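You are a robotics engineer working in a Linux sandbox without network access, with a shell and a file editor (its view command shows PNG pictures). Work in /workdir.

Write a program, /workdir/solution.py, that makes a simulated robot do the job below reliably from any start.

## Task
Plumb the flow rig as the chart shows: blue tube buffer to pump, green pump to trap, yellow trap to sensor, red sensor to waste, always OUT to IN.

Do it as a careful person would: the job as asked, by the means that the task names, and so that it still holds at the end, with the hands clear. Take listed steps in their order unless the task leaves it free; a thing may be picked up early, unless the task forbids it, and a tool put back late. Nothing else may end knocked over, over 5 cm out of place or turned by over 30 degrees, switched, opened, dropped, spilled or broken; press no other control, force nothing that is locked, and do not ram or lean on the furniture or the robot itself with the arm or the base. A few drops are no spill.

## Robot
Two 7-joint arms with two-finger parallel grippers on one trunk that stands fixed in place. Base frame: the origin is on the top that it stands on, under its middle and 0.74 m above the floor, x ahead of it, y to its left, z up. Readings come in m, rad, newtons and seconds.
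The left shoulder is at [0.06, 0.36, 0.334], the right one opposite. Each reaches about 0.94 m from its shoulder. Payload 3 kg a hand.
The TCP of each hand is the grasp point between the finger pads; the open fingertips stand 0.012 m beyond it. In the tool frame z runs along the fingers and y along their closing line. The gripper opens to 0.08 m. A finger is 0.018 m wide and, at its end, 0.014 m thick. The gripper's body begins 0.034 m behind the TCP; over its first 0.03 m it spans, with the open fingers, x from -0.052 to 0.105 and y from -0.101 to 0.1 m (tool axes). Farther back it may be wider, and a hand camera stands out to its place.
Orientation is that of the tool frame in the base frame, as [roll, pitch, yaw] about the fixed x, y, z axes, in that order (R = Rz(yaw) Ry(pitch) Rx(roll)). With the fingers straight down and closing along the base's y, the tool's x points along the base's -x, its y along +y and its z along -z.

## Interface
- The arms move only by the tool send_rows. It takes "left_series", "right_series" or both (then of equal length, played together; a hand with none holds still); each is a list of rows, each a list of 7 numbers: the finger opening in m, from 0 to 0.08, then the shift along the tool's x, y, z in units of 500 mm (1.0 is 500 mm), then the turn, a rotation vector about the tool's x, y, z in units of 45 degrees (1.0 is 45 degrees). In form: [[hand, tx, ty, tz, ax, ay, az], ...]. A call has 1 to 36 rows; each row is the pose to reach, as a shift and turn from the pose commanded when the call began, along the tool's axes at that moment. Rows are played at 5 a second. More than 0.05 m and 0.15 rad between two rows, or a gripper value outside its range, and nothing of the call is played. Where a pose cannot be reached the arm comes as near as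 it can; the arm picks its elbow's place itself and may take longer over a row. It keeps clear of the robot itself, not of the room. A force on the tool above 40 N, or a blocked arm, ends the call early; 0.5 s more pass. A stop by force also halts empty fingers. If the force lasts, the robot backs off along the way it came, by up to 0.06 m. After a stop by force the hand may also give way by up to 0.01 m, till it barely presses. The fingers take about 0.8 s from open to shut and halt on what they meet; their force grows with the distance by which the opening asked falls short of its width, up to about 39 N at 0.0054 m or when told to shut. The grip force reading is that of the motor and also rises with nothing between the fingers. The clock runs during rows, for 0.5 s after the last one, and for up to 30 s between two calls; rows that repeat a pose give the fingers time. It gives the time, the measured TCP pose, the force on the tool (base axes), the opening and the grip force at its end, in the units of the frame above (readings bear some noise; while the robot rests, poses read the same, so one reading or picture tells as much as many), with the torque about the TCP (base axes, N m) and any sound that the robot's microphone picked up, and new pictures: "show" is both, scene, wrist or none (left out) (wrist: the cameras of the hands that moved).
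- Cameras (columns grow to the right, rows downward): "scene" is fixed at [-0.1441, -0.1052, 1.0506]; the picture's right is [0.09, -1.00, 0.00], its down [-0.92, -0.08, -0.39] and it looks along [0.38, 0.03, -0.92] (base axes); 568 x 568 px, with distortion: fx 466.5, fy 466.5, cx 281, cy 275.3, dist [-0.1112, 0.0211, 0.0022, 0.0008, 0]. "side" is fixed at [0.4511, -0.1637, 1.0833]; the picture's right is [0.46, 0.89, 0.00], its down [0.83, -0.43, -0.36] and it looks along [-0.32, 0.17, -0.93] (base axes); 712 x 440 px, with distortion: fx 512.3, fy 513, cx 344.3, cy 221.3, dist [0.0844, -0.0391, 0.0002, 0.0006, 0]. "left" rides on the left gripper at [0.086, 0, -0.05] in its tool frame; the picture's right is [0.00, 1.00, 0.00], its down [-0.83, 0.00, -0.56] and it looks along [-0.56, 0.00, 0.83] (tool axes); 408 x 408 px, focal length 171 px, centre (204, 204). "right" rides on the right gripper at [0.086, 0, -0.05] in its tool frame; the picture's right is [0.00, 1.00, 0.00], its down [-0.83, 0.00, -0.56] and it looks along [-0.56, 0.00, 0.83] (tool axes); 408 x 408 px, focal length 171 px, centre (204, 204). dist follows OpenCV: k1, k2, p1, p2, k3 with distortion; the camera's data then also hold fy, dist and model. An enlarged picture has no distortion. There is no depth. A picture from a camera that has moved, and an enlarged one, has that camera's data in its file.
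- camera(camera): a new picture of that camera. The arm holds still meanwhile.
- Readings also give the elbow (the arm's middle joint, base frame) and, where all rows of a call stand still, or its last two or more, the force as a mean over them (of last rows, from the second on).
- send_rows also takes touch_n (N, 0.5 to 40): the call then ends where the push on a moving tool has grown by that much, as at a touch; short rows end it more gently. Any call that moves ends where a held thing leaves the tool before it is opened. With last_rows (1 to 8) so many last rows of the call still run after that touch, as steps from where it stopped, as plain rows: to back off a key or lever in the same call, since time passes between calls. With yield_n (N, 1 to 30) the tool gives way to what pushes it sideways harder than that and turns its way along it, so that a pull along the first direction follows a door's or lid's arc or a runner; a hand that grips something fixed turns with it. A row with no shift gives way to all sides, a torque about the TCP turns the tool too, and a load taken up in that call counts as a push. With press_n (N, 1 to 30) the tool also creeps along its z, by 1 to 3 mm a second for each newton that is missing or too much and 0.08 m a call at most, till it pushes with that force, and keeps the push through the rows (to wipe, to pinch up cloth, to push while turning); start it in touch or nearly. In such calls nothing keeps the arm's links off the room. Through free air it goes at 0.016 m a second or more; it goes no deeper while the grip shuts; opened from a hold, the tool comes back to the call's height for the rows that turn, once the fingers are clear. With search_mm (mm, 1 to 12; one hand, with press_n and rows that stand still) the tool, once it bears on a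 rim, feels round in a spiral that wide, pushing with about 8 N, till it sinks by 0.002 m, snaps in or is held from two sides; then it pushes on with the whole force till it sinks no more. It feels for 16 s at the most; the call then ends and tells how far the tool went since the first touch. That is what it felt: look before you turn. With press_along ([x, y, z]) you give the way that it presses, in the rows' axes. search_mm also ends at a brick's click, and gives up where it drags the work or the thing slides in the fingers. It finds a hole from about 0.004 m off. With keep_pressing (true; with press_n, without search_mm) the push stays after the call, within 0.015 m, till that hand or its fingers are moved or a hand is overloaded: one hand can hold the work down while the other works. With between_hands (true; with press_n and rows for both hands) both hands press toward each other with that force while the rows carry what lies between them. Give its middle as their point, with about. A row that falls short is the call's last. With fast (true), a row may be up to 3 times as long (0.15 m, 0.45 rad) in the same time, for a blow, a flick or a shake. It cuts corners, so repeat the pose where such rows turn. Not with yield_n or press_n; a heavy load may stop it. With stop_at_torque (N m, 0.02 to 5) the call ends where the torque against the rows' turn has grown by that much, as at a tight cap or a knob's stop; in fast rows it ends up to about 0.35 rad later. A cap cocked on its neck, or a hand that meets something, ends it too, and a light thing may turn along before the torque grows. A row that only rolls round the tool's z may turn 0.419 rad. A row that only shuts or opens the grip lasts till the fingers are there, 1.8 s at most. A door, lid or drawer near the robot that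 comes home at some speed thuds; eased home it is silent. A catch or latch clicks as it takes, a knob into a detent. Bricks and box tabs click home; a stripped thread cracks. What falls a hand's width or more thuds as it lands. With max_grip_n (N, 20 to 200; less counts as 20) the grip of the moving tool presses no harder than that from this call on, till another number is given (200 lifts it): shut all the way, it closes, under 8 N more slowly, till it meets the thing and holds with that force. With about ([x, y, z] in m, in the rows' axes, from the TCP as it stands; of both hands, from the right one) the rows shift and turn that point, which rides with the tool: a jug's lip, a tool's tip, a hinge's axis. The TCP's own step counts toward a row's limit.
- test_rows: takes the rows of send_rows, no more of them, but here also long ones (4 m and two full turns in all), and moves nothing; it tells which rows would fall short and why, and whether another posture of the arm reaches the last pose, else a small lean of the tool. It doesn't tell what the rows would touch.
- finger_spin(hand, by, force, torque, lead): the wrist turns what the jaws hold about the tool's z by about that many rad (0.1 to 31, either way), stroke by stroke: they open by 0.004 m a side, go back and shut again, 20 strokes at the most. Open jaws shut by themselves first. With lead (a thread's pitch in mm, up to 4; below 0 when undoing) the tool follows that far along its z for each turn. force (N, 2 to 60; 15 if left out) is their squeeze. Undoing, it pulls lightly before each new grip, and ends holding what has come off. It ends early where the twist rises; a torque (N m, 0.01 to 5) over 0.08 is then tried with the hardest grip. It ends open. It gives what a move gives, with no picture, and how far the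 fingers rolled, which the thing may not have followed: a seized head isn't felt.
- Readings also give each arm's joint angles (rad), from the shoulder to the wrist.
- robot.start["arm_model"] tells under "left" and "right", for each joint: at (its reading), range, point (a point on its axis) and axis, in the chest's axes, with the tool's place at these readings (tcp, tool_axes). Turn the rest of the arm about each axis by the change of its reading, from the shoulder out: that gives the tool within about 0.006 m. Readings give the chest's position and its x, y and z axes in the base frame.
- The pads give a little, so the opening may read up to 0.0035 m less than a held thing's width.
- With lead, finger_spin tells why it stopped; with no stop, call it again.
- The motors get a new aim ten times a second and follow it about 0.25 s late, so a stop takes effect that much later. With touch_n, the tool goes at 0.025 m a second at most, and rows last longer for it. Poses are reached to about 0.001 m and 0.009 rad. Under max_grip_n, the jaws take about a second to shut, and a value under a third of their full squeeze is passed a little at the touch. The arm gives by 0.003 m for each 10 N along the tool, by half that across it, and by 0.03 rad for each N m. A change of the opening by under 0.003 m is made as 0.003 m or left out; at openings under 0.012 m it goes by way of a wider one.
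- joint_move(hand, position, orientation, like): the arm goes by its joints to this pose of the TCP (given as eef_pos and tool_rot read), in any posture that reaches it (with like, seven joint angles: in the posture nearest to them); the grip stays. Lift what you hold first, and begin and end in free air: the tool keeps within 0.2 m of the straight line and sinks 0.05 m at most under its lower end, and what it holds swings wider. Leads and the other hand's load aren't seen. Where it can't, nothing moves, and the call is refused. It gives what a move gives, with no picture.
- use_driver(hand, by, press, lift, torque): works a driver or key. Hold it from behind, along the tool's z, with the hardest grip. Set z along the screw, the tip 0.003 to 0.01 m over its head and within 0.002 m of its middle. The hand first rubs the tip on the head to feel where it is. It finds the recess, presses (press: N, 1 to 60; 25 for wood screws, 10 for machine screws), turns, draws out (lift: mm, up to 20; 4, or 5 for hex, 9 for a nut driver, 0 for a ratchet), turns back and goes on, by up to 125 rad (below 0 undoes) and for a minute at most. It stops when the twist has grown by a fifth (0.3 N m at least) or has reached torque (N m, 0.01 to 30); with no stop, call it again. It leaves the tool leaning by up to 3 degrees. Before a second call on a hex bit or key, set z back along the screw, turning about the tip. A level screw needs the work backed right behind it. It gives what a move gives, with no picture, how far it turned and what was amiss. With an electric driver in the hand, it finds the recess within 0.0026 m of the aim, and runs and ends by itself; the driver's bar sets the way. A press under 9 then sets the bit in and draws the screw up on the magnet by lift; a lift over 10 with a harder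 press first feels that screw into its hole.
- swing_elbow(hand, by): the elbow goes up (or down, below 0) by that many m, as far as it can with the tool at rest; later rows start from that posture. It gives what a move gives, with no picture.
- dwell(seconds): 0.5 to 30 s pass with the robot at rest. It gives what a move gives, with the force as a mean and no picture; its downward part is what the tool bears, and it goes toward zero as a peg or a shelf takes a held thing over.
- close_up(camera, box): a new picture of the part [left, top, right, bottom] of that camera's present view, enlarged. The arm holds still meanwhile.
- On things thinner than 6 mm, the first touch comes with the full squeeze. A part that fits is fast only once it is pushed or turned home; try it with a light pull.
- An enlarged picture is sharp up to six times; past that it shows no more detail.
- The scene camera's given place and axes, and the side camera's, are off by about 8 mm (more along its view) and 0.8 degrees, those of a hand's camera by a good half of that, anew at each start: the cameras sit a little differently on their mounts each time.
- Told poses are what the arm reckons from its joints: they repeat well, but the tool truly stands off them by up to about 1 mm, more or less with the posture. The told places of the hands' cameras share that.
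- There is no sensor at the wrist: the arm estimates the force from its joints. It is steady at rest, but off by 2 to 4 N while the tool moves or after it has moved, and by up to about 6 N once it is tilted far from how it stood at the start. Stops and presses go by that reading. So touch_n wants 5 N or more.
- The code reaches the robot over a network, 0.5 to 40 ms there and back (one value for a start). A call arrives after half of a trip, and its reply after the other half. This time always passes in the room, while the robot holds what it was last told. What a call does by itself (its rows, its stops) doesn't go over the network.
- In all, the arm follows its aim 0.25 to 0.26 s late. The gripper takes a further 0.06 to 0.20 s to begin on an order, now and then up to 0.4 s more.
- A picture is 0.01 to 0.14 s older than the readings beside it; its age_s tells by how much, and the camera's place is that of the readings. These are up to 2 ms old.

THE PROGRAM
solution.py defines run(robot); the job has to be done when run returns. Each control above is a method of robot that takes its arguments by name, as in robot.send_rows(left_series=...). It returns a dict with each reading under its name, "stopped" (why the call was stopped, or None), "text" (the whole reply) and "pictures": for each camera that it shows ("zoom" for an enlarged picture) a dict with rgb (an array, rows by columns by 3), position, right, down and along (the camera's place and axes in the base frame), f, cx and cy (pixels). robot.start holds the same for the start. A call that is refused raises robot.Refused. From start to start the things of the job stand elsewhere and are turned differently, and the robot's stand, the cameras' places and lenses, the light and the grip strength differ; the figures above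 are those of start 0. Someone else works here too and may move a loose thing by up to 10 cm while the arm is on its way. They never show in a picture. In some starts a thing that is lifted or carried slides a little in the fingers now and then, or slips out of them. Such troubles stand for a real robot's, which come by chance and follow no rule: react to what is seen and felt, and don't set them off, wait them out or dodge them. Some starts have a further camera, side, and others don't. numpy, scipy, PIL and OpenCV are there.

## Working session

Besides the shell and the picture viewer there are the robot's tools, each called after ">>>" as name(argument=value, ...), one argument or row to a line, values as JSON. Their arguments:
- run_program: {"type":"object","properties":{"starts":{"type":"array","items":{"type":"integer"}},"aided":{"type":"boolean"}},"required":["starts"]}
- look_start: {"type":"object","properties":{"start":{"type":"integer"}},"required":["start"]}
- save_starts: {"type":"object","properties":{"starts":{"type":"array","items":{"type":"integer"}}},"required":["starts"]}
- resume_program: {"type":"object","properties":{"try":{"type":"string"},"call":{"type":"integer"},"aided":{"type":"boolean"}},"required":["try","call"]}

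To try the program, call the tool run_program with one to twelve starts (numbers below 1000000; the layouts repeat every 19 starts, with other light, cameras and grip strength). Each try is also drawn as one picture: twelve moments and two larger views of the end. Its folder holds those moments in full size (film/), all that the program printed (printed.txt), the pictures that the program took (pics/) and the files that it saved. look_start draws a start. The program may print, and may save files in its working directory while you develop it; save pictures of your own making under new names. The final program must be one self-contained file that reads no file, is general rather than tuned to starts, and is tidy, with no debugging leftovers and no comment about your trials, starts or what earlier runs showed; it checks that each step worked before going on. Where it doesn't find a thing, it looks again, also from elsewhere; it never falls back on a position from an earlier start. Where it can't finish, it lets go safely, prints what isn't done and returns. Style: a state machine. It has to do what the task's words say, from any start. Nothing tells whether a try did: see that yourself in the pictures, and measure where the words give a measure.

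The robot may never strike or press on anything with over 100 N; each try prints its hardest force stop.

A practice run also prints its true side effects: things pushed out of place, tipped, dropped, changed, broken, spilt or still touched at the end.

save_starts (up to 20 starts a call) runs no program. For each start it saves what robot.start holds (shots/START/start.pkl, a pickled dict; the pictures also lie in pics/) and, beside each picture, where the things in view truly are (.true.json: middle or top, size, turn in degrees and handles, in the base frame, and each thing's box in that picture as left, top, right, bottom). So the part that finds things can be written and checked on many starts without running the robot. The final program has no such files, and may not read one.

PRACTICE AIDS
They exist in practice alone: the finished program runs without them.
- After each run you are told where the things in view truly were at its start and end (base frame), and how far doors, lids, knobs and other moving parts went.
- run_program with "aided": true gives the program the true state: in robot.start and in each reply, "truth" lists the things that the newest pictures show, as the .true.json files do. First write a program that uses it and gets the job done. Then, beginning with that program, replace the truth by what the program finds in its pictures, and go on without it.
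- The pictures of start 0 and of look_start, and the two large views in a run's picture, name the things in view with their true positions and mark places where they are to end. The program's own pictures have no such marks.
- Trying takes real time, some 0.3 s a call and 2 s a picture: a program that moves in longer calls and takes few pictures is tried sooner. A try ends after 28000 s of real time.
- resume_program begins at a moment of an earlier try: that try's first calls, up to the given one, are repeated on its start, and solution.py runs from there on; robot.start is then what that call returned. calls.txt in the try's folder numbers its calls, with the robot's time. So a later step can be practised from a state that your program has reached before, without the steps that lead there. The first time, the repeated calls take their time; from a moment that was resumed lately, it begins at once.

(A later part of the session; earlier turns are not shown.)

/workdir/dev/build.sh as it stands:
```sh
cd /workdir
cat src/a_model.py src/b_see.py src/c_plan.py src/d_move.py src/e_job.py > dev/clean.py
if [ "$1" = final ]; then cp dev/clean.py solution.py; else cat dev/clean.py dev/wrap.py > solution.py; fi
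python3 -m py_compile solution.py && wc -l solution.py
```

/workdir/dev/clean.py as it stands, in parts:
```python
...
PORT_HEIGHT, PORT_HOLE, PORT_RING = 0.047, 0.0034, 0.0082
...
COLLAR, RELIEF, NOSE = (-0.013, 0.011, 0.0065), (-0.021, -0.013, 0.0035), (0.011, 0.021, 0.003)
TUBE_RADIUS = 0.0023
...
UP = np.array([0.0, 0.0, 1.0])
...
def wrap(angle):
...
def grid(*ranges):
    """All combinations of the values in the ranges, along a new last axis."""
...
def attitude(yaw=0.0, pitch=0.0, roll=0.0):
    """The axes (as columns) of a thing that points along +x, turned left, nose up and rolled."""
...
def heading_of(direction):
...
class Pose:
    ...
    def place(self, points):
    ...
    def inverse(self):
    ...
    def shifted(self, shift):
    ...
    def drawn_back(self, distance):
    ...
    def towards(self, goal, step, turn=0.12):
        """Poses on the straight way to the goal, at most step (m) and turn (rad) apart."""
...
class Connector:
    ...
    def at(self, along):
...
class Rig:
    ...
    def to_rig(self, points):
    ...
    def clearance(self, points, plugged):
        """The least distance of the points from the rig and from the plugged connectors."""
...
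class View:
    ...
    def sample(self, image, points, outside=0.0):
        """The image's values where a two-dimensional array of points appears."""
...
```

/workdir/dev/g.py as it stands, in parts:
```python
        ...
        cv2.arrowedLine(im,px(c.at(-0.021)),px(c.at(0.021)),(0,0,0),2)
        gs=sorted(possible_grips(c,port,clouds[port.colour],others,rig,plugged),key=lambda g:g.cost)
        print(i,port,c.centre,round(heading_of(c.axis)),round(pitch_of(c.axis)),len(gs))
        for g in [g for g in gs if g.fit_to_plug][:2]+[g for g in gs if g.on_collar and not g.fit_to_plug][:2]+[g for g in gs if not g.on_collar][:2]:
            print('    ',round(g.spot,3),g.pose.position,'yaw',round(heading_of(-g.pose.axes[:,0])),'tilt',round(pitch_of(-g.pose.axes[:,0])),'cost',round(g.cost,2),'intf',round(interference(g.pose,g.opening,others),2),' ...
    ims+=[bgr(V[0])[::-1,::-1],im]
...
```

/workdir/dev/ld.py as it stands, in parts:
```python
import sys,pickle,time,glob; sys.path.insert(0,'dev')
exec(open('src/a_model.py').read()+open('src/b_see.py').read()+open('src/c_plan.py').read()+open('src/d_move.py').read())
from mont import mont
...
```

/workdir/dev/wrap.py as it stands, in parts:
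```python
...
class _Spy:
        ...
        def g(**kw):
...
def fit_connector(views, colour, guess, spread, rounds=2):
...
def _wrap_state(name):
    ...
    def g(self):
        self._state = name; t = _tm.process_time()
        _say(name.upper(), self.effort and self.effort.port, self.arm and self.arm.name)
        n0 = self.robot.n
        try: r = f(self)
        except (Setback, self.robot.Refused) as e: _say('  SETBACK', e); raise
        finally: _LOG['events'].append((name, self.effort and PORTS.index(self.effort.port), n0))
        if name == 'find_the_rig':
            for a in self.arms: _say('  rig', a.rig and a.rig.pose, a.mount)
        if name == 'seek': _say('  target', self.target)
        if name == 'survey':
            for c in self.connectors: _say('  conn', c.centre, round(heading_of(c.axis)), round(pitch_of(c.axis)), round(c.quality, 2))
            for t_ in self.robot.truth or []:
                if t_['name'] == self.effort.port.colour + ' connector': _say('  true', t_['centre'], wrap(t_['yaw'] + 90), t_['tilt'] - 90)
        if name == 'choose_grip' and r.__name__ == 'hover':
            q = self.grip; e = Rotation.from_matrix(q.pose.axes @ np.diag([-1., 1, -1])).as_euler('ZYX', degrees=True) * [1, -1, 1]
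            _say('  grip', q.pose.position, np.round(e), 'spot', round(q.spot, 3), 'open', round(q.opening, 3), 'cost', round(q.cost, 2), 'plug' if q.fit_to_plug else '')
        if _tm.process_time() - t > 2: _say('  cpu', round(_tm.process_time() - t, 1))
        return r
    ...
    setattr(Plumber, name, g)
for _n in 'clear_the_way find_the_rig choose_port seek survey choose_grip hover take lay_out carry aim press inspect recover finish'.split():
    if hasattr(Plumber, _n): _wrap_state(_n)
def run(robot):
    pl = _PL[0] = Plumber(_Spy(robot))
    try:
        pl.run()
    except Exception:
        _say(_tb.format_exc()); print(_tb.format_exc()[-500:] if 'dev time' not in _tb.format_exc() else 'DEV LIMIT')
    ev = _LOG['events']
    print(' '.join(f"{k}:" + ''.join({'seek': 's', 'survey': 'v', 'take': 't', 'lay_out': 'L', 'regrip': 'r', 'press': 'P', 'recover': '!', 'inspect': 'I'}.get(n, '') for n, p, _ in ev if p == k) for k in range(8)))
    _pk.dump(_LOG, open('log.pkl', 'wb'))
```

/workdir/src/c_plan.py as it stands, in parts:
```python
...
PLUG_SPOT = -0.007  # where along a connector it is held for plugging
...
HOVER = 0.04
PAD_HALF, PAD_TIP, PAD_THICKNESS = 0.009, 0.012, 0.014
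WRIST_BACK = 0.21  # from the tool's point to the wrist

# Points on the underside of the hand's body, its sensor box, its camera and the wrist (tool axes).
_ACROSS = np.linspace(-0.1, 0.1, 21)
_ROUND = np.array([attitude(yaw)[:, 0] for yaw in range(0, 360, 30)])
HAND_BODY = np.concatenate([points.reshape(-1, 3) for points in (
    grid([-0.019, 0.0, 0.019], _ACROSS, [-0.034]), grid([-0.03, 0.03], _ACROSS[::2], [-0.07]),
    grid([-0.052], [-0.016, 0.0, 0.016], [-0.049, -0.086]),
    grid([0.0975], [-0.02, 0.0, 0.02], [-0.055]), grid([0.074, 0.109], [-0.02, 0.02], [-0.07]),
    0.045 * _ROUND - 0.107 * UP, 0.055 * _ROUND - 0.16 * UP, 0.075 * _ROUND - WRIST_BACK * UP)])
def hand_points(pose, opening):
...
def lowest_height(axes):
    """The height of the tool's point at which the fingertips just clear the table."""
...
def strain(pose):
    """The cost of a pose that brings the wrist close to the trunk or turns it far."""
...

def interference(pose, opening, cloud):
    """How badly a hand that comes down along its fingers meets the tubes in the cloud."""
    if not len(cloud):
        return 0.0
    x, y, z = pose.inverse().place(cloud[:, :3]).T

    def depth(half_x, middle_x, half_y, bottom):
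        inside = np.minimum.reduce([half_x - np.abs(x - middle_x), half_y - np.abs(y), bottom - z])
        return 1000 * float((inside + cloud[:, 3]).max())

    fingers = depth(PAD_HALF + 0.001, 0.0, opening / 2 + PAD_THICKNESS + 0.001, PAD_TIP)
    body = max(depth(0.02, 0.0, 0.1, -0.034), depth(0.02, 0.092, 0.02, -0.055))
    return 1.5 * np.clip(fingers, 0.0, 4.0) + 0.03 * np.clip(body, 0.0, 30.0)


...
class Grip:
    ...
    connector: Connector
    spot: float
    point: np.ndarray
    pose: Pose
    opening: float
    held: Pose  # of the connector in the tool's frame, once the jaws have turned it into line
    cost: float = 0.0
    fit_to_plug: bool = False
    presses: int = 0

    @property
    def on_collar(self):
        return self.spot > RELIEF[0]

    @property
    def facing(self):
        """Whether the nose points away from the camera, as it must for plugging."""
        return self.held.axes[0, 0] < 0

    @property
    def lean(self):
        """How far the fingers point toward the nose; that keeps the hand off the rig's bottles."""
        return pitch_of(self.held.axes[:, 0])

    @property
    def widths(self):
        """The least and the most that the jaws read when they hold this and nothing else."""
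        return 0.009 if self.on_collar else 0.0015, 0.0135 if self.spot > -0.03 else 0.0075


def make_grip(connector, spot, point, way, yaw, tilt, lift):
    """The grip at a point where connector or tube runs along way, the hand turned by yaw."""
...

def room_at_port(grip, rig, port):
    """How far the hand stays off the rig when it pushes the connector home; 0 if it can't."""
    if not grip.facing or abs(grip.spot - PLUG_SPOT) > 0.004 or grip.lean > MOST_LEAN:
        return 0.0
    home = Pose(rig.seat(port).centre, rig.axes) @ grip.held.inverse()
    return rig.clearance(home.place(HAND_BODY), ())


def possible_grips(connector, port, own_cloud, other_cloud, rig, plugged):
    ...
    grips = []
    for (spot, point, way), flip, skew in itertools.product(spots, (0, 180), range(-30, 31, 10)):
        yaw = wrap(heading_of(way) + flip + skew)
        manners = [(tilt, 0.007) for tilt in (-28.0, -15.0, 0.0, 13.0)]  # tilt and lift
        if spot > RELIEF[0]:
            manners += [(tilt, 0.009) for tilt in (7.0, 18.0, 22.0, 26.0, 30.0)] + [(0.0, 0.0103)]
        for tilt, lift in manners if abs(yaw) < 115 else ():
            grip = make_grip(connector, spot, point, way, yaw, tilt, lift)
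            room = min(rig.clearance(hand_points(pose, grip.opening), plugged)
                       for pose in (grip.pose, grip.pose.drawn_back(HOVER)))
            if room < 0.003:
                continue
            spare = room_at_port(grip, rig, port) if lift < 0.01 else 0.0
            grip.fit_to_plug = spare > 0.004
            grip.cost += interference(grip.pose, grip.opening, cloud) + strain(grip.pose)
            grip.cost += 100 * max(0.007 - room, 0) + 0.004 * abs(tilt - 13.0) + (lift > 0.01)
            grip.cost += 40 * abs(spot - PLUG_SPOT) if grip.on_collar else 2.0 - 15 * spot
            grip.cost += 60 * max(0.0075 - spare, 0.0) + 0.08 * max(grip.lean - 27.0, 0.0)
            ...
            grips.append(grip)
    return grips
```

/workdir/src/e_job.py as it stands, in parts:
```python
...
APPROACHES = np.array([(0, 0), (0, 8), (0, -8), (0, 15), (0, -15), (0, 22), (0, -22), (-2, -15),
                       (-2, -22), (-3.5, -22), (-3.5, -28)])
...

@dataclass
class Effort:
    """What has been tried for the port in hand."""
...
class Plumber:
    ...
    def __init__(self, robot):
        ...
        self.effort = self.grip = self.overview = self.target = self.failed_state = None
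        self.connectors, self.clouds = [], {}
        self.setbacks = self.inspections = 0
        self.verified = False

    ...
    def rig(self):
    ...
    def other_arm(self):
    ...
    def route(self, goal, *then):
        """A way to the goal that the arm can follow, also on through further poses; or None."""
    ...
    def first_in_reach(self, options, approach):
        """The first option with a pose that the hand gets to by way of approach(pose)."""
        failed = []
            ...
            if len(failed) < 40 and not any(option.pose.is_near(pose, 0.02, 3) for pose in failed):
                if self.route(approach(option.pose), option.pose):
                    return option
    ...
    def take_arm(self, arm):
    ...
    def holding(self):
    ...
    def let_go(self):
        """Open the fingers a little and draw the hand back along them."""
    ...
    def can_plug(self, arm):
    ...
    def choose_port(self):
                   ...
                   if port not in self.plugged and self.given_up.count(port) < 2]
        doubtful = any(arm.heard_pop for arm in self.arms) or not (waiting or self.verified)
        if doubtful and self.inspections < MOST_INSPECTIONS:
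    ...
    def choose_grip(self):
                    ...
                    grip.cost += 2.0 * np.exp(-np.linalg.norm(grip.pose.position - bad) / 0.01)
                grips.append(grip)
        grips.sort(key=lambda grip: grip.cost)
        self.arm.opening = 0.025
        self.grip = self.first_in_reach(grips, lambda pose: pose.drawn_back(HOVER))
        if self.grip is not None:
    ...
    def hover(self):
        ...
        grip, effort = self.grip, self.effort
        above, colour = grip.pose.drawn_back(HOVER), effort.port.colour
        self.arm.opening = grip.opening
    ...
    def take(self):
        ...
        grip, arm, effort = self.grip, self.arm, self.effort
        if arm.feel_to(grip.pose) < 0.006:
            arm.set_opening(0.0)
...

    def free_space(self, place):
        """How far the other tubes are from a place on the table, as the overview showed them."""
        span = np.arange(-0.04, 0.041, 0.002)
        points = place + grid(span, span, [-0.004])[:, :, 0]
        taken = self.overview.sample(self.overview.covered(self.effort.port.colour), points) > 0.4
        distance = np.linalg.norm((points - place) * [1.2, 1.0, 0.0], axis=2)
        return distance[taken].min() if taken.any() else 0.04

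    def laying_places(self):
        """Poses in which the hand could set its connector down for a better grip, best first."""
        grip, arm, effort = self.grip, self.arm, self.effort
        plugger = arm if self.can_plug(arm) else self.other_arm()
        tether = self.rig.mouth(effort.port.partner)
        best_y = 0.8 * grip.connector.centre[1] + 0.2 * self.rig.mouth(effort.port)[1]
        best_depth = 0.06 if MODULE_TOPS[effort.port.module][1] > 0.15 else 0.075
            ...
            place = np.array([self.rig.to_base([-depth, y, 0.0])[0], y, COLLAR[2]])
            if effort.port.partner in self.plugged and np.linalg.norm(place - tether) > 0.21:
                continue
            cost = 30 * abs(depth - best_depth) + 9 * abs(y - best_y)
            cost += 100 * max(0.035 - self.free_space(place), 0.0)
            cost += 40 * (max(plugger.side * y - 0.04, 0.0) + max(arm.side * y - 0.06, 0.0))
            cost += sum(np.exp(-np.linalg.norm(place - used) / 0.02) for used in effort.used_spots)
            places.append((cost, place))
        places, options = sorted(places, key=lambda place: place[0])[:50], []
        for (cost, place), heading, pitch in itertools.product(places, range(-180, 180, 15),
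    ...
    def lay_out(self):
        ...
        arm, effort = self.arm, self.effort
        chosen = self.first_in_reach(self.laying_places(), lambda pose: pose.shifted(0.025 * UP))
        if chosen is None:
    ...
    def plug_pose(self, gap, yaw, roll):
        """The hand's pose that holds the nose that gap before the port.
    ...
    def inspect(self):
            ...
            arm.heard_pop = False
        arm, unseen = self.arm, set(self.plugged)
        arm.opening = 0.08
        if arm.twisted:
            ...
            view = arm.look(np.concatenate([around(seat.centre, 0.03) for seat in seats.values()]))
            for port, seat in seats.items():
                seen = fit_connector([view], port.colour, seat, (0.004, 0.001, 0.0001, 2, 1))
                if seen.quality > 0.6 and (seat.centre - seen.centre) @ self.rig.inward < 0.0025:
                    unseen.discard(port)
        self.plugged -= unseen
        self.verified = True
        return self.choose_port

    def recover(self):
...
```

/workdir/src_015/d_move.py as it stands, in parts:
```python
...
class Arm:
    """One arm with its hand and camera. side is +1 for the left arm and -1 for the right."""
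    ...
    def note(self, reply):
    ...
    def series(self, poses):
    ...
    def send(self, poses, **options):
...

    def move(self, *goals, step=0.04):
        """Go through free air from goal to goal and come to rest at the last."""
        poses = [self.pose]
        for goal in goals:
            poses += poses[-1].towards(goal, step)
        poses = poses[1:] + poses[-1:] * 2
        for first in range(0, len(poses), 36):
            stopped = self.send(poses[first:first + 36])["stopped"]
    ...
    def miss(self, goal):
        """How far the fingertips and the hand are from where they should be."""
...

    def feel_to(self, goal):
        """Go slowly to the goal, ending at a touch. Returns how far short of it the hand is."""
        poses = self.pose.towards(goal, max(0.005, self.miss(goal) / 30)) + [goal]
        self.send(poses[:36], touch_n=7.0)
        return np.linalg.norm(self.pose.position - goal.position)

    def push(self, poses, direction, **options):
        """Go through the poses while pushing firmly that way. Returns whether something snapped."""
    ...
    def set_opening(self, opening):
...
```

```bash
cd /workdir && cp -r src src_017 && python3 - <<'E'
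import re
def sub(f,a,b):
    s=open(f).read(); assert s.count(a)==1,(f,a,s.count(a)); open(f,'w').write(s.replace(a,b))
f='src/c_plan.py'
s=open(f).read()
i=s.index('def interference'); j=s.index('@dataclass\nclass Grip')
s=s[:i]+'''def intrusion(points, radii, half_x, half_y, bottom):
    """How far balls at these points (tool axes) reach into a box that comes down to bottom."""
    x, y, z = np.moveaxis(points, -1, 0)
    inside = np.minimum.reduce([half_x - np.abs(x), half_y - np.abs(y), bottom - z]) + radii
    return inside.max(axis=-1, initial=0.0)


'''+s[j:]
open(f,'w').write(s)
sub(f,'''WRIST_BACK = 0.21  # from the tool's point to the wrist
''','''WRIST_BACK = 0.21  # from the tool's point to the wrist
# Level shifts, forward and sideways, at which the fingers may come down beside a hanging tube.
SIDESTEPS = grid(0.008 * np.arange(-4, 5), 0.006 * np.arange(-5, 6), [0.0]).reshape(-1, 3)
''')
sub(f,'''    presses: int = 0

''','''    presses: int = 0
    sidestep: np.ndarray = field(default_factory=lambda: np.zeros(3))

    @property
    def crest(self):
        """The height at which the fingertips pass over what is to be gripped."""
        return self.point[2] + (COLLAR[2] if self.on_collar else RELIEF[2]) + 0.0015

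    @property
    def way_in(self):
        """Poses that lead down at the sidestep, level to above the grip, and down to it."""
        rise = self.crest + lowest_height(self.pose.axes) - self.pose.position[2]
        near = self.pose.drawn_back(rise / -self.pose.axes[2, 2])
        slide = [near.shifted(self.sidestep), near] if self.sidestep.any() else []
        return [self.pose.drawn_back(HOVER).shifted(self.sidestep), *slide, self.pose]

''')
sub(f,'''def room_at_port(''','''def plan_way_in(grip, cloud, rig, plugged):
    """Choose the grip's sidestep. Returns the cost of the tubes that the hand meets on its way.

    A tube that hangs higher than the connector is nudged aside by the fingers' outsides."""
    points, radii = grip.pose.inverse().place(cloud[:, :3]), cloud[:, 3]
    fingers = np.array([PAD_HALF + 0.001, grip.opening / 2 + PAD_THICKNESS + 0.001, PAD_TIP])
    body = max(intrusion(points, radii, 0.02, 0.1, -0.034),
               intrusion(points - [0.092, 0.0, 0.0], radii, 0.02, 0.02, -0.055))
    lying = cloud[:, 2] < grip.crest + 0.001
    cost = 30 * min(body, 0.03) + 1500 * min(intrusion(points[lying], radii[lying], *fingers), 0.004)
    hanging = ~lying & (np.abs(points[:, :2]).max(axis=1) < 0.065)
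    shifts = SIDESTEPS @ attitude(heading_of(-grip.pose.axes[:, 0])).T
    met = intrusion(points[hanging] - (shifts @ grip.pose.axes)[:, None], radii[hanging] + 0.001,
                    *fingers)
    price = 35 + 4000 * max(rig.to_rig(grip.point)[0] + 0.075, 0.0)  # dear where tubes begin
    costs = 1200 * np.minimum(met, 0.005) + price * np.linalg.norm(shifts, axis=1)
    for index in np.argsort(costs)[:12]:
        grip.sidestep = shifts[index]
        if all(rig.clearance(hand_points(pose, grip.opening), plugged) > 0.003
               for pose in grip.way_in[:-1]):
            return cost + costs[index]
    return np.inf


def room_at_port(''')
sub(f,'''            room = min(rig.clearance(hand_points(pose, grip.opening), plugged)
                       for pose in (grip.pose, grip.pose.drawn_back(HOVER)))
''','''            room = rig.clearance(hand_points(grip.pose, grip.opening), plugged)
''')
sub(f,'''grip.cost += interference(grip.pose, grip.opening, cloud) + strain(grip.pose)''','''grip.cost += plan_way_in(grip, cloud, rig, plugged) + strain(grip.pose)''')
sub(f,'''            grips.append(grip)
    return grips
''','''            grips.append(grip)
    return [grip for grip in grips if grip.cost < np.inf]
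''')
f='src/d_move.py'
sub(f,'''        poses = [self.pose]
        for goal in goals:
            poses += poses[-1].towards(goal, step)
        poses = poses[1:] + poses[-1:] * 2
        for first''','''        poses = self.path(goals, step) + [goals[-1]] * 2
        for first''')
sub(f,'''    def move(self, *goals''','''    def path(self, goals, step):
        return [pose for start, goal in zip((self.pose, *goals), goals)
                for pose in start.towards(goal, step)]

    def move(self, *goals''')
sub(f,'''    def feel_to(self, goal):
        """Go slowly to the goal, ending at a touch. Returns how far short of it the hand is."""
        poses = self.pose.towards(goal, max(0.005, self.miss(goal) / 30)) + [goal]
        self.send(poses[:36], touch_n=7.0)
        return np.linalg.norm(self.pose.position - goal.position)
''','''    def feel_to(self, *goals):
        """Go slowly from goal to goal, ending at a touch. Returns how far short the hand is."""
        poses = self.path(goals, max(0.005, self.miss(goals[-1]) / 30)) + [goals[-1]]
        self.send(poses[:36], touch_n=7.0)
        return np.linalg.norm(self.pose.position - goals[-1].position)
''')
f='src/e_job.py'
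sub(f,'''by way of approach(pose)."""''','''by way of approach(option)."""''')
sub(f,'''if self.route(approach(option.pose), option.pose):''','''if self.route(approach(option), option.pose):''')
sub(f,'''lambda pose: pose.drawn_back(HOVER))''','''lambda grip: grip.way_in[0])''')
sub(f,'''lambda pose: pose.shifted(0.025 * UP))''','''lambda one: one.pose.shifted(0.025 * UP))''')
sub(f,'''above, colour = grip.pose.drawn_back(HOVER), effort.port.colour''','''above, colour = grip.way_in[0], effort.port.colour''')
sub(f,'''if arm.feel_to(grip.pose) < 0.006:''','''if arm.feel_to(*grip.way_in[1:]) < 0.006:''')
s=open(f).read()
i=s.index('    def free_space'); j=s.index('    def laying_places')
s=s[:i]+'''    def free_space(self, place):
        """How far the other tubes are from a place on the table, as the overview showed them."""
        span, view = np.arange(-0.04, 0.041, 0.002), self.overview
        lying = place * [1, 1, 0] + grid(span, span, [TUBE_RADIUS])[:, :, 0]
        rise = PORT_HEIGHT + 0.008 + self.rig.to_rig(lying)[..., :1] / 3  # of a tube from a port
        hanging = lying + np.clip(rise, 0.0, PORT_HEIGHT) * UP
        hung = {port.colour for port in self.plugged}
        taken = np.any([view.sample(paint, hanging if colour in hung else lying) > 0.4
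                        for colour, paint in view.paints.items()
                        if colour != self.effort.port.colour], axis=0)
        distance = np.linalg.norm((lying - place) * [1.2, 1.0, 0.0], axis=2)
        return distance[taken].min() if taken.any() else 0.04

'''+s[j:]
open(f,'w').write(s)
sub(f,'''            if effort.port.partner in self.plugged and np.linalg.norm(place - tether) > 0.21:
                continue
            cost = 30 * abs(depth - best_depth) + 9 * abs(y - best_y)
''','''            cost = 30 * abs(depth - best_depth) + 9 * abs(y - best_y)
            if effort.port.partner in self.plugged:
                if np.linalg.norm(place - tether) > 0.21:
                    continue
                cost += 60 * max(0.04 - abs(y - tether[1]), 0.0)
''')
sub(f,'''        self.connectors, self.clouds = [], {}
''','''        self.crept, self.reseated = [], []  # ports whose connector has crept out a little
        self.connectors, self.clouds = [], {}
''')
sub(f,'''        doubtful = any(arm''','''        if self.crept and not waiting:
            return self.reseat
        doubtful = any(arm''')
sub(f,'''        arm, unseen = self.arm, set(self.plugged)
''','''        arm, unseen, self.crept = self.arm, set(self.plugged), []
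''')
sub(f,'''            for port, seat in seats.items():
                seen = fit_connector([view], port.colour, seat, (0.004, 0.001, 0.0001, 2, 1))
                if seen.quality > 0.6 and (seat.centre - seen.centre) @ self.rig.inward < 0.0025:
                    unseen.discard(port)
        self.plugged -= unseen
        self.verified = True
        return self.choose_port
''','''            gaps = {}
            for port, seat in seats.items():
                seen = fit_connector([view], port.colour, seat, (0.004, 0.001, 0.0001, 2, 1))
                gap = (seat.centre - seen.centre) @ self.rig.inward
                if seen.quality > 0.6 and gap < 0.0035:
                    gaps[port] = gap
            unseen -= set(gaps)
            flush = min([0.0002, *gaps.values()])
            self.crept += [port for port, gap in gaps.items()
                           if gap - flush > 0.0005 + 0.001 * self.reseated.count(port)]
        self.plugged -= unseen
        self.verified = True
        return self.choose_port

    def reseat(self):
        """Take hold of a connector that has crept out a little, and press it home again."""
        self.effort, self.verified = Effort(self.crept.pop()), False
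        self.reseated.append(self.effort.port)
        self.take_arm(self.arm if self.can_plug(self.arm) else self.other_arm())
        arm, seat = self.arm, self.rig.seat(self.effort.port)
        self.grip = make_grip(seat, PLUG_SPOT, seat.at(PLUG_SPOT), seat.axis, self.rig.yaw, 24.0,
                              0.009)
        arm.opening = self.grip.opening + 0.003
        for yaw, roll in arm.side * APPROACHES:
            home = self.plug_pose(NOSE[0] - NOSE[1], yaw, roll)
            if self.rig.clearance(home.place(HAND_BODY), self.plugged) > 0.002:
                way = self.route(home.drawn_back(0.03), home)
                if way:
                    arm.move(*way)
                    if arm.feel_to(home) < 0.003:
                        arm.set_opening(0.0)
                    if self.holding():
                        arm.push([arm.pose] * 5, self.rig.inward)
                    self.let_go()
                    break
        return self.choose_port
''')
sub('dev/wrap.py',"press inspect recover","press inspect reseat recover")
sub('dev/wrap.py',"'inspect': 'I'","'inspect': 'I', 'reseat': 'R'")
sub('dev/wrap.py',"""'plug' if q.fit_to_plug else '')""","""'plug' if q.fit_to_plug else '', 'side', np.round(q.sidestep[:2] * 1000))""")
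sub('dev/g.py',"'intf',round(interference(g.pose,g.opening,others),2)","'side',g.sidestep[:2]*1000")
sub('dev/g.py',"        gs=sorted(possible","        t0=time.time(); gs=sorted(possible")
sub('dev/g.py',"len(gs))","len(gs),round(time.time()-t0,1))")
E
python3 dev/g.py 017_start0 43 48 68 77 103 130
```

```text
43 yellow tube in SENSOR IN [0.194 0.063 0.011] -41 -11 442 0.4
     -0.011 [0.186 0.07  0.02 ] yaw -31 tilt 13 cost 6.66 side [-6.869  4.101] strain 0.0 True
     -0.011 [0.186 0.07  0.022] yaw -31 tilt 7 cost 6.71 side [-6.869  4.101] strain 0.0 True
     -0.001 [0.193 0.064 0.019] yaw -21 tilt 13 cost 3.26 side [16.013 19.585] strain 0.0 False
     -0.001 [0.193 0.064 0.021] yaw -31 tilt 18 cost 3.27 side [12.302 20.607] strain 0.0 False
     -0.117 [0.108 0.138 0.013] yaw -37 tilt 0 cost 5.68 side [0. 0.] strain 0.22 False
     -0.129 [0.098 0.145 0.015] yaw -34 tilt -15 cost 5.7 side [0. 0.] strain 0.0 False
48 yellow tube in SENSOR IN [0.211 0.185 0.006] 22 0 239 0.3
     -0.007 [0.204 0.183 0.015] yaw 22 tilt 13 cost 0.63 side [  6.79 -16.67] strain 0.0 True
     -0.007 [0.204 0.183 0.015] yaw 22 tilt 18 cost 0.65 side [  6.79 -16.67] strain 0.0 True
     -0.011 [0.201 0.181 0.013] yaw 22 tilt 0 cost 2.24 side [  6.79 -16.67] strain 0.0 False
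     -0.007 [0.204 0.183 0.013] yaw 22 tilt 0 cost 2.35 side [  6.79 -16.67] strain 0.0 False
     -0.033 [0.18  0.174 0.015] yaw 17 tilt 13 cost 4.99 side [ 20.478 -12.674] strain 0.0 False
     -0.033 [0.18  0.174 0.015] yaw 17 tilt -15 cost 5.0 side [ 12.812 -14.961] strain 0.0 False
48 yellow tube in SENSOR IN [0.218 0.108 0.011] 11 -15 461 0.5
     -0.007 [0.212 0.107 0.022] yaw 11 tilt 7 cost 1.06 side [  3.377 -17.68 ] strain 0.0 True
     -0.007 [0.212 0.107 0.02 ] yaw 11 tilt 13 cost 1.1 side [  3.377 -17.68 ] strain 0.0 True
     -0.001 [0.218 0.108 0.018] yaw 11 tilt 13 cost 3.38 side [ 10.109 -10.286] strain 0.0 False
     -0.007 [0.212 0.107 0.022] yaw 11 tilt 22 cost 3.51 side [  3.377 -17.68 ] strain 0.0 False
     -0.123 [0.1   0.091 0.015] yaw 2 tilt -15 cost 5.61 side [0. 0.] strain 0.0 False
     -0.111 [0.112 0.092 0.015] yaw 4 tilt -15 cost 5.78 side [-8.392  5.439] strain 0.0 False
68 yellow tube in SENSOR IN [0.205 0.183 0.006] 0 0 511 0.6
     -0.007 [0.198 0.183 0.015] yaw 0 tilt 7 cost 1.08 side [15.988 -6.031] strain 0.0 True
     -0.007 [0.198 0.183 0.015] yaw -10 tilt 7 cost 1.11 side [23.627 -4.213] strain 0.0 True
     -0.007 [0.198 0.183 0.013] yaw 0 tilt 0 cost 2.36 side [24.    -0.047] strain 0.0 False
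     -0.007 [0.198 0.183 0.013] yaw -10 tilt 0 cost 2.61 side [23.627 -4.213] strain 0.0 False
     -0.063 [0.142 0.184 0.013] yaw -2 tilt 0 cost 5.0 side [-7.755  6.314] strain 0.0 False
     -0.087 [0.118 0.185 0.013] yaw -4 tilt 0 cost 5.01 side [0. 0.] strain 0.0 False
68 yellow tube in SENSOR IN [0.206 0.133 0.006] -3 0 498 0.5
     -0.007 [0.199 0.133 0.015] yaw -3 tilt 13 cost 0.84 side [ 15.093 -18.767] strain 0.0 True
     -0.007 [0.199 0.133 0.015] yaw -3 tilt 18 cost 0.86 side [ 15.093 -18.767] strain 0.0 True
     -0.007 [0.199 0.133 0.013] yaw -3 tilt 0 cost 2.41 side [  6.807 -24.365] strain 0.0 False
     -0.011 [0.195 0.133 0.013] yaw -3 tilt 0 cost 2.49 side [  6.807 -24.365] strain 0.0 False
     -0.093 [0.113 0.133 0.013] yaw 3 tilt 0 cost 5.14 side [0. 0.] strain 0.04 False
     -0.093 [0.113 0.133 0.015] yaw 3 tilt -15 cost 5.16 side [0. 0.] strain 0.0 False
77 yellow tube in SENSOR IN [ 0.234 -0.038  0.011] -26 -26 188 0.3
     -0.011 [ 0.225 -0.034  0.024] yaw -16 tilt 7 cost 3.69 side [ -6.61  -23.072] strain 0.0 True
     -0.011 [ 0.225 -0.034  0.024] yaw -6 tilt 7 cost 3.92 side [ -2.503 -23.869] strain 0.0 True
     -0.016 [ 0.221 -0.032  0.025] yaw -16 tilt 0 cost 4.82 side [ -6.61  -23.072] strain 0.0 False
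     -0.016 [ 0.221 -0.032  0.025] yaw -6 tilt 0 cost 5.09 side [-10.46  -23.035] strain 0.0 False
     -0.069 [0.19  0.004 0.039] yaw -39 tilt 0 cost 5.58 side [0. 0.] strain 0.11 False
     -0.069 [0.19  0.004 0.039] yaw -39 tilt -15 cost 5.74 side [0. 0.] strain 0.11 False
103 yellow tube in TRAP OUT [0.187 0.111 0.007] 32 -4 555 0.6
     -0.007 [0.181 0.108 0.017] yaw 32 tilt 18 cost 0.65 side [  9.488 -15.296] strain 0.0 True
     -0.007 [0.181 0.108 0.017] yaw 32 tilt 22 cost 0.68 side [  9.488 -15.296] strain 0.02 True
     -0.011 [0.178 0.106 0.015] yaw 22 tilt 0 cost 2.53 side [  6.688 -16.712] strain 0.0 False
     -0.007 [0.181 0.108 0.015] yaw 22 tilt 0 cost 2.57 side [  6.688 -16.712] strain 0.0 False
     -0.105 [0.096 0.06  0.018] yaw 30 tilt -15 cost 5.34 side [0. 0.] strain 0.0 False
     -0.105 [0.096 0.06  0.018] yaw 30 tilt -28 cost 5.39 side [0. 0.] strain 0.0 False
130 red tube in SENSOR OUT [ 0.212 -0.105  0.006] 21 0 486 0.4
     -0.007 [ 0.206 -0.108  0.015] yaw 21 tilt 13 cost 0.0 side [0. 0.] strain 0.0 True
     -0.007 [ 0.206 -0.108  0.015] yaw 21 tilt 18 cost 0.02 side [0. 0.] strain 0.0 True
     -0.007 [ 0.206 -0.108  0.013] yaw 21 tilt 0 cost 1.52 side [0. 0.] strain 0.0 False
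     -0.011 [ 0.202 -0.109  0.013] yaw 21 tilt 0 cost 1.61 side [0. 0.] strain 0.0 False
     -0.033 [ 0.182 -0.117  0.015] yaw 23 tilt 13 cost 4.15 side [0. 0.] strain 0.0 False
     -0.033 [ 0.182 -0.117  0.013] yaw 23 tilt 0 cost 4.2 side [0. 0.] strain 0.0 False
```

```bash
cd /workdir && sh dev/build.sh && awk 'length>100' dev/clean.py
```

```text
1525 solution.py
    cost = 30 * min(body, 0.03) + 1500 * min(intrusion(points[lying], radii[lying], *fingers), 0.004)
```

>>> run_program(
  starts=[19,20,21,23],
  aided=true,
)

```text
start 19: the program ran to its end; ended at 528 s after 447 calls; force stops 0; side effects: none; picture: runs/018_start19/film.png
truly, at the start (base frame, m): yellow tube middle [0.148, 0.188, 0.003]; yellow connector middle [0.249, 0.223, 0.007], turned -84.0 degrees; yellow connector middle [0.254, 0.173, 0.007], turned -84.0 degrees; red tube middle [0.149, 0.017, 0.003]; red connector middle [0.247, 0.064, 0.007], turned -75.0 degrees; red connector middle [0.253, 0.018, 0.007], turned -75.0 degrees; blue tube middle [0.14, -0.062, 0.003]; blue connector middle [0.248, -0.047, 0.007], turned -92.0 degrees; blue connector middle [0.239, -0.093, 0.007], turned -94.0 degrees; green tube middle [0.035, -0.101, 0.004]; green connector middle [0.134, -0.059, 0.007], turned -80.0 degrees; green connector middle [0.141, -0.112, 0.007], turned -82.0 degrees; plumbing chart middle [0.519, 0.045, 0.133], turned -86.0 degrees
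truly, at the end (base frame, m): yellow tube middle [0.177, -0.001, 0.026]; yellow connector middle [0.269, 0.086, 0.047], turned -90.0 degrees; yellow connector middle [0.269, -0.086, 0.047], turned -90.0 degrees; red tube middle [0.17, -0.178, 0.026]; red connector middle [0.269, -0.138, 0.047], turned -90.0 degrees; red connector middle [0.269, -0.224, 0.047], turned -90.0 degrees; blue tube middle [0.211, 0.099, 0.035]; blue connector middle [0.269, 0.223, 0.047], turned -87.0 degrees; blue connector middle [0.268, 0.025, 0.048], turned -86.0 degrees; green tube middle [0.179, 0.043, 0.024]; green connector middle [0.269, 0.138, 0.047], turned -90.0 degrees; green connector middle [0.269, -0.026, 0.047], turned -90.0 degrees
All four tubes are plugged in.
0:svtP 1:svtP 2:svtP 3:svtLvtPRI 4:svtPPPLsvtP 5:svtLvtP 6:svtPI 7:svtLsvtLvtP

start 20: the program ran to its end; ended at 510 s after 502 calls; force stops 0; side effects: none; picture: runs/018_start20/film.png
truly, at the start (base frame, m): yellow tube middle [0.069, 0.117, 0.004]; yellow connector middle [0.142, 0.193, 0.007], turned -60.0 degrees; yellow connector middle [0.17, 0.155, 0.007], turned -57.0 degrees; red tube middle [0.132, 0.077, 0.003]; red connector middle [0.232, 0.041, 0.007], turned -123.0 degrees; red connector middle [0.204, -0.001, 0.007], turned -123.0 degrees; blue tube middle [0.156, -0.051, 0.003]; blue connector middle [0.26, -0.076, 0.007], turned -117.0 degrees; blue connector middle [0.237, -0.121, 0.007], turned -117.0 degrees; green tube middle [0.113, -0.227, 0.003]; green connector middle [0.216, -0.199, 0.007], turned -88.0 degrees; green connector middle [0.217, -0.249, 0.007], turned -88.0 degrees; plumbing chart middle [0.517, -0.031, 0.133], turned -88.0 degrees
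truly, at the end (base frame, m): yellow tube middle [0.177, 0.01, 0.025]; yellow connector middle [0.269, 0.086, 0.047], turned -90.0 degrees; yellow connector middle [0.269, -0.086, 0.047], turned -90.0 degrees; red tube middle [0.169, -0.177, 0.026]; red connector middle [0.269, -0.138, 0.047], turned -89.0 degrees; red connector middle [0.269, -0.224, 0.047], turned -91.0 degrees; blue tube middle [0.18, 0.122, 0.025]; blue connector middle [0.269, 0.224, 0.047], turned -89.0 degrees; blue connector middle [0.269, 0.026, 0.047], turned -90.0 degrees; green tube middle [0.18, 0.038, 0.027]; green connector middle [0.269, 0.138, 0.047], turned -89.0 degrees; green connector middle [0.269, -0.026, 0.047], turned -89.0 degrees
seek: the hand doesn't come up
seek: the hand doesn't come up
seek: the hand doesn't come up
seek: the hand doesn't come up
seek: the hand doesn't come up
seek: the hand doesn't come up
seek: the hand doesn't come up
seek: the hand doesn't come up
seek: the hand doesn't come up
seek: the hand doesn't come up
seek: the hand doesn't come up
seek: the hand doesn't come up
seek: the hand doesn't come up
seek: the hand doesn't come up
seek: the hand doesn't come up
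seek: the hand doesn't come up
seek: the hand doesn't come up
seek: the hand doesn't come up
seek: the hand doesn't come up
seek: the hand doesn't come up
All four tubes are plugged in.
0:svtP 1:svtLsvtLvtP 2:s!s!s!s!s!s!s!s!s!s!s!s!s!s!s!s!s!s!s!s!svtP 3:svtP 4:svsvtP 5:svtP 6:svtLsvtPI 7:svtLsvtP

start 21: the program ran to its end; ended at 539 s after 522 calls; force stops 0; side effects: none; picture: runs/018_start21/film.png
truly, at the start (base frame, m): yellow tube middle [0.024, 0.2, 0.003]; yellow connector middle [0.131, 0.192, 0.007], turned -108.0 degrees; yellow connector middle [0.115, 0.145, 0.007], turned -108.0 degrees; red tube middle [0.125, 0.006, 0.005]; red connector middle [0.214, 0.067, 0.007], turned -71.0 degrees; red connector middle [0.231, 0.014, 0.007], turned -70.0 degrees; blue tube middle [0.137, 0.01, 0.004]; blue connector middle [0.238, -0.027, 0.006], turned -124.0 degrees; blue connector middle [0.209, -0.068, 0.006], turned -123.0 degrees; green tube middle [0.059, -0.181, 0.003]; green connector middle [0.162, -0.155, 0.007], turned -90.0 degrees; green connector middle [0.163, -0.205, 0.007], turned -90.0 degrees; plumbing chart middle [0.522, -0.006, 0.133], turned -88.0 degrees
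truly, at the end (base frame, m): yellow tube middle [0.175, -0.002, 0.026]; yellow connector middle [0.269, 0.086, 0.047], turned -90.0 degrees; yellow connector middle [0.269, -0.086, 0.047], turned -90.0 degrees; red tube middle [0.171, -0.173, 0.027]; red connector middle [0.269, -0.138, 0.047], turned -90.0 degrees; red connector middle [0.269, -0.224, 0.047], turned -90.0 degrees; blue tube middle [0.18, 0.118, 0.028]; blue connector middle [0.269, 0.224, 0.047], turned -89.0 degrees; blue connector middle [0.269, 0.026, 0.047], turned -89.0 degrees; green tube middle [0.175, 0.05, 0.026]; green connector middle [0.269, 0.138, 0.047], turned -90.0 degrees; green connector middle [0.269, -0.026, 0.047], turned -90.0 degrees
All four tubes are plugged in.
0:svtP 1:svtLsvtP 2:svtP 3:svtPRI 4:svtP 5:svtLsvtP 6:svtsvtLsvtPI 7:svtLsvtLsvtLvtP

start 23: the program ran to its end; ended at 817 s after 1125 calls; force stops 1, the hardest at 40 N; side effects: none; picture: runs/018_start23/film.png
truly, at the start (base frame, m): yellow tube middle [0.156, 0.175, 0.003]; yellow connector middle [0.259, 0.204, 0.007], turned -88.0 degrees; yellow connector middle [0.261, 0.154, 0.007], turned -88.0 degrees; red tube middle [0.122, -0.02, 0.003]; red connector middle [0.193, 0.059, 0.007], turned -55.0 degrees; red connector middle [0.221, 0.018, 0.007], turned -55.0 degrees; blue tube middle [0.071, -0.113, 0.003]; blue connector middle [0.17, -0.073, 0.007], turned -81.0 degrees; blue connector middle [0.177, -0.122, 0.007], turned -81.0 degrees; green tube middle [0.066, -0.188, 0.003]; green connector middle [0.17, -0.166, 0.007], turned -92.0 degrees; green connector middle [0.169, -0.216, 0.007], turned -92.0 degrees; plumbing chart middle [0.52, 0.038, 0.133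], turned -90.0 degrees
truly, at the end (base frame, m): yellow tube middle [0.194, -0.015, 0.035]; yellow connector middle [0.269, -0.086, 0.047], turned -89.0 degrees; yellow connector middle [0.269, 0.085, 0.047], turned -87.0 degrees; red tube middle [0.169, -0.181, 0.026]; red connector middle [0.269, -0.138, 0.047], turned -90.0 degrees; red connector middle [0.269, -0.224, 0.047], turned -90.0 degrees; blue tube middle [0.18, 0.128, 0.025]; blue connector middle [0.269, 0.224, 0.047], turned -90.0 degrees; blue connector middle [0.269, 0.026, 0.047], turned -91.0 degrees; green tube middle [0.176, 0.049, 0.026]; green connector middle [0.268, 0.137, 0.047], turned -88.0 degrees; green connector middle [0.269, -0.026, 0.047], turned -90.0 degrees
hover: stopped in row 12 (left hand): the arm was blocked (arm near the robot's body); the commanded pose is now the measured one
All four tubes are plugged in.
0:svtLsvtP 1:svtLvtP 2:svtP 3:svtP 4:svtsvtLsvsvsv!svtsvsvsvsvtPI 5:svsvtLsvtPsvtLsvtPPLsvtP 6:svtLvtPI 7:svtLsvtP
```

```bash
cd /workdir; grep -n "SETBACK" runs/018_start20/dev.txt | head -2; n=$(grep -n "SETBACK" runs/018_start20/dev.txt | head -1 | cut -d: -f1); sed -n "$((n-22)),$((n+16))p" runs/018_start20/dev.txt | cut -c1-260 | sed 's/  */ /g'; m=$(grep -n "SETBACK" runs/018_start20/dev.txt | tail -1 | cut -d: -f1); echo ....;  sed -n "$((m-3)),$((m+10))p" runs/018_start20/dev.txt | cut -c1-260 | sed 's/  */ /g'
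```

```text
208:  SETBACK the hand doesn't come up
216:  SETBACK the hand doesn't come up
 #163 179.3 send l p [ 0.2017 -0.1986 0.0535] [ 1.9 13.2 0.2] F [-0.6, -0.4, 0.2] w 0.0215 q [ 1.5 0.6 -0.2 2.1 -0.3 0.5 1.7] ey 0.1249 
 #164 view 35
 fit green [-1.1 0. -0. ] -0.2 0.87
TAKE green tube in TRAP IN left
 #165 181.9 send l ['touch_n'] p [ 0.2104 -0.1994 0.0146] [ 2.1 13. -0.2] F [-0.8, 1.3, 0.6] w 0.0215 q [ 1.5 0.7 -0.2 2.1 -0.3 0.4 1.7] ey 0.104 
 #166 183.1 send l p [ 0.2107 -0.1989 0.0145] [ 2.6 13. -0.2] F [-1.6, 0.3, -0.6] w 0.0116 q [ 1.5 0.7 -0.2 2.1 -0.3 0.4 1.7] ey 0.1039 
 #167 184.4 send l p [ 0.2052 -0.199 0.0377] [ 2.6 13. -0.1] F [-0.6, -0.1, -0.6] w 0.0116 q [ 1.5 0.6 -0.2 2.1 -0.3 0.4 1.7] ey 0.1158 
CARRY green tube in TRAP IN left
 #169 190.2 send l p [0.2416 0.138 0.0544] [ 0.3 14.9 -0.2] F [-0.3, -0.2, -1.3] w 0.0116 q [ 1.5 0.2 -0.2 3. 0.9 -0.3 0.4] ey 0.212 
AIM green tube in TRAP IN left
 #170 view 36
 held (array([-0.1, 0. , -0.4]), 2) true (array([-1.9, -1. , -0.6]), 2)
 #172 192.9 send l p [0.2475 0.1388 0.0543] [ 0.8 14.9 -0.1] F [-1.1, 2.2, -1.3] w 0.0116 q [ 1.5 0.2 -0.2 3. 0.9 -0.3 0.4] ey 0.2121 
PRESS green tube in TRAP IN left
 #173 197.6 send l ['press_n'] p [0.2638 0.1391 0.0551] [ 0.1 12.6 -0. ] F [-1.6, 2.8, -1.6] w 0.0116 q [ 1.4 0.2 -0.2 3. 0.9 -0.2 0.3] ey 0.2189 the left tool went since the first touch: [0.0079, 0.0001, 0.0009] | heard: snap | stopped in row 3 (left 
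 #174 198.8 send l p [0.2638 0.1391 0.0551] [ 0.1 12.6 -0. ] F [-0.4, 2.3, -1.9] w 0.0224 q [ 1.4 0.2 -0.2 3. 0.9 -0.2 0.3] ey 0.2189 
 #175 200.3 send l p [0.2585 0.1394 0.0786] [-0. 12.6 0.2] F [-0.2, 1.3, -2.5] w 0.0224 q [ 2.4 0.2 -1.1 3. 1.2 0. 0.1] ey 0.231 
CHOOSE_PORT green tube in TRAP IN left
SEEK green tube in PUMP OUT left
 test no: row 1 (row 1: joint 1 at its end (1 is at the shoulder); short by 0.239 m and 0.209 rad; another postu
 test no: row 2 (row 2: the arm would meet the robot's body; short by 0.136 m and 0.087 rad; another posture of 
 #178 201.4 send l p [0.2579 0.1215 0.0997] [ 0.1 11.3 -0.3] F [-1.2, 3.0, -2.0] w 0.0799 q [ 2.9 0.5 -1.5 3. 1.2 0.3 0.2] ey 0.2411 left hand out of reach, approached as far as the arm can: row 1 (row 1: joint 1 at its end (1 is at the shoulder); sh
 SETBACK the hand doesn't come up
RECOVER green tube in PUMP OUT left
 #179 202.4 send l p [0.258 0.1218 0.0995] [ 0.1 11.3 -0.2] F [-1.2, 3.0, -2.0] w 0.0799 q [ 2.9 0.5 -1.5 3. 1.2 0.3 0.2] ey 0.2411 
 #180 203.1 send l p [0.2589 0.1215 0.1004] [ 0.1 11.3 -0.2] F [-1.5, 2.3, -1.2] w 0.0799 q [ 2.9 0.5 -1.5 3. 1.2 0.3 0.2] ey 0.2411 left hand out of reach, approached as far as the arm can: row 1 (row 1: joint 1 at its end (1 is at the shoulder); sh
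SEEK green tube in PUMP OUT left
 test no: row 1 (row 1: joint 1 at its end (1 is at the shoulder); short by 0.236 m and 0.192 rad; another postu
 test no: row 2 (row 2: the arm would meet the robot's body; short by 0.136 m and 0.087 rad; another posture of 
 #183 203.9 send l p [0.2595 0.121 0.1004] [ 0.1 11.3 -0.2] F [0.9, 1.2, -0.5] w 0.0799 q [ 2.9 0.5 -1.5 3. 1.2 0.3 0.2] ey 0.239 left hand out of reach, approached as far as the arm can: row 1 (row 1: joint 1 at its end (1 is at the shoulder); shor
 SETBACK the hand doesn't come up
RECOVER green tube in PUMP OUT left
 #184 204.8 send l p [0.2594 0.1209 0.1004] [ 0.1 11.3 -0.2] F [0.8, 1.2, -0.4] w 0.0799 q [ 2.9 0.5 -1.5 3. 1.2 0.3 0.2] ey 0.239 
 #185 205.6 send l p [0.2602 0.1204 0.1014] [ 0.1 11.3 -0.3] F [0.4, 0.2, 0.1] w 0.0799 q [ 2.9 0.5 -1.5 2.9 1.3 0.3 0.1] ey 0.236 left hand out of reach, approached as far as the arm can: row 1 (row 1: joint 1 at its end (1 is at the shoulder); short
SEEK green tube in PUMP OUT left
 test no: row 1 (row 1: joint 1 at its end (1 is at the shoulder); short by 0.234 m and 0.192 rad; another postu
 test no: row 2 (row 2: the arm would meet the robot's body; short by 0.136 m and 0.087 rad; another posture of 
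 #188 206.4 send l p [0.2607 0.1192 0.1023] [ 0.1 11.3 -0.2] F [0.7, 0.5, 0.2] w 0.0799 q [ 2.9 0.5 -1.5 2.9 1.2 0.3 0.2] ey 0.2369 left hand out of reach, approached as far as the arm can: row 1 (row 1: joint 1 at its end (1 is at the shoulder); shor
 SETBACK the hand doesn't come up
....
 test no: row 1 (row 1: joint 1 at its end (1 is at the shoulder); short by 0.206 m and 0.175 rad; another postu
 test no: row 1 (row 1: the arm would meet the robot's body; short by 0.048 m and 0.017 rad; another posture of 
 #273 248.8 send l p [0.2739 0.0945 0.1211] [-0.6 9.4 -1.5] F [-1.4, 1.4, -2.3] w 0.0799 q [ 2.9 0.8 -1.6 2.9 1.4 0.7 0.1] ey 0.2143 left hand out of reach, approached as far as the arm can: row 1 (row 1: joint 1 at its end (1 is at the shoulder); sh
 SETBACK the hand doesn't come up
RECOVER green tube in PUMP OUT left
 #274 249.8 send l p [0.2739 0.0944 0.1211] [-0.6 9.3 -1.5] F [-1.5, 1.6, -2.1] w 0.0799 q [ 2.9 0.8 -1.6 2.9 1.4 0.7 0.1] ey 0.214 
 #275 251.1 send l p [0.2891 0.0946 0.1464] [-0.6 9.3 -1.5] F [-2.2, -1.1, 0.2] w 0.0799 q [ 2.9 1. -1.6 2.8 1.3 0.9 0. ] ey 0.206 
SEEK green tube in PUMP OUT left
 #277 253.1 send l p [ 0.2501 -0.0196 0.2898] [0.2 0.5 0.2] F [0.6, 2.8, -0.4] w 0.0799 q [ 2.8 1.2 -1.9 2.4 1. 1.5 0.3] ey 0.1942 
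 #278 258.7 join l p [ 0.2504 -0.0206 0.2899] [-0.1 -0.1 0.1] F [0.0, -0.9, -0.9] w 0.0799 q [ 1.2 -0.3 -0.1 2.5 -0. 0.9 1.1] ey 0.382 
 #280 260.3 send l p [0.2602 0.0007 0.2406] [ -0.1 -19.7 -0.3] F [-1.9, -0.1, -0.2] w 0.0799 q [ 1.2 -0.2 -0.3 2.5 0.3 1. 0.8] ey 0.3462 
 #281 view 37
 target [ 0.1986 -0.0493 0.0065]
SURVEY green tube in PUMP OUT left
```

```bash
cd /workdir && sed -n 174,177p runs/018_start20/calls.txt | cut -c1-150; cat src/a_model.py src/b_see.py src/c_plan.py src/d_move.py > solution.py && cat >> solution.py <<'E'
np.set_printoptions(precision=3, suppress=True, linewidth=200)
def run(robot):
    rd = dict(robot.start); arm = Arm(robot, rd, 'left', 1); arm.opening = 0.08
    def show(t): print(t, np.array(rd['left_joint angles']), 'elbow', rd['left_elbow'], 'p', arm.pose.position, rd.get('time_s'))
    show('start')
    for by in (0.02, 0.1, -0.02, -0.05, 0.1):
        try:
            r = arm.note(robot.swing_elbow(hand='left', by=by)); show(f'swing {by}')
            print('   ', [l[:300] for l in r['text'].split('\n') if not l.startswith(('left_', 'right_', 'chest', 'time_s'))])
        except robot.Refused as e: print('refused', e)
        print('   ', robot.test_rows(**arm.series([arm.ready_pose]))['text'][:400])
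E
```

```text
174 198.8 s send_rows
175 200.3 s send_rows
176 200.3 s test_rows
177 200.3 s test_rows
```

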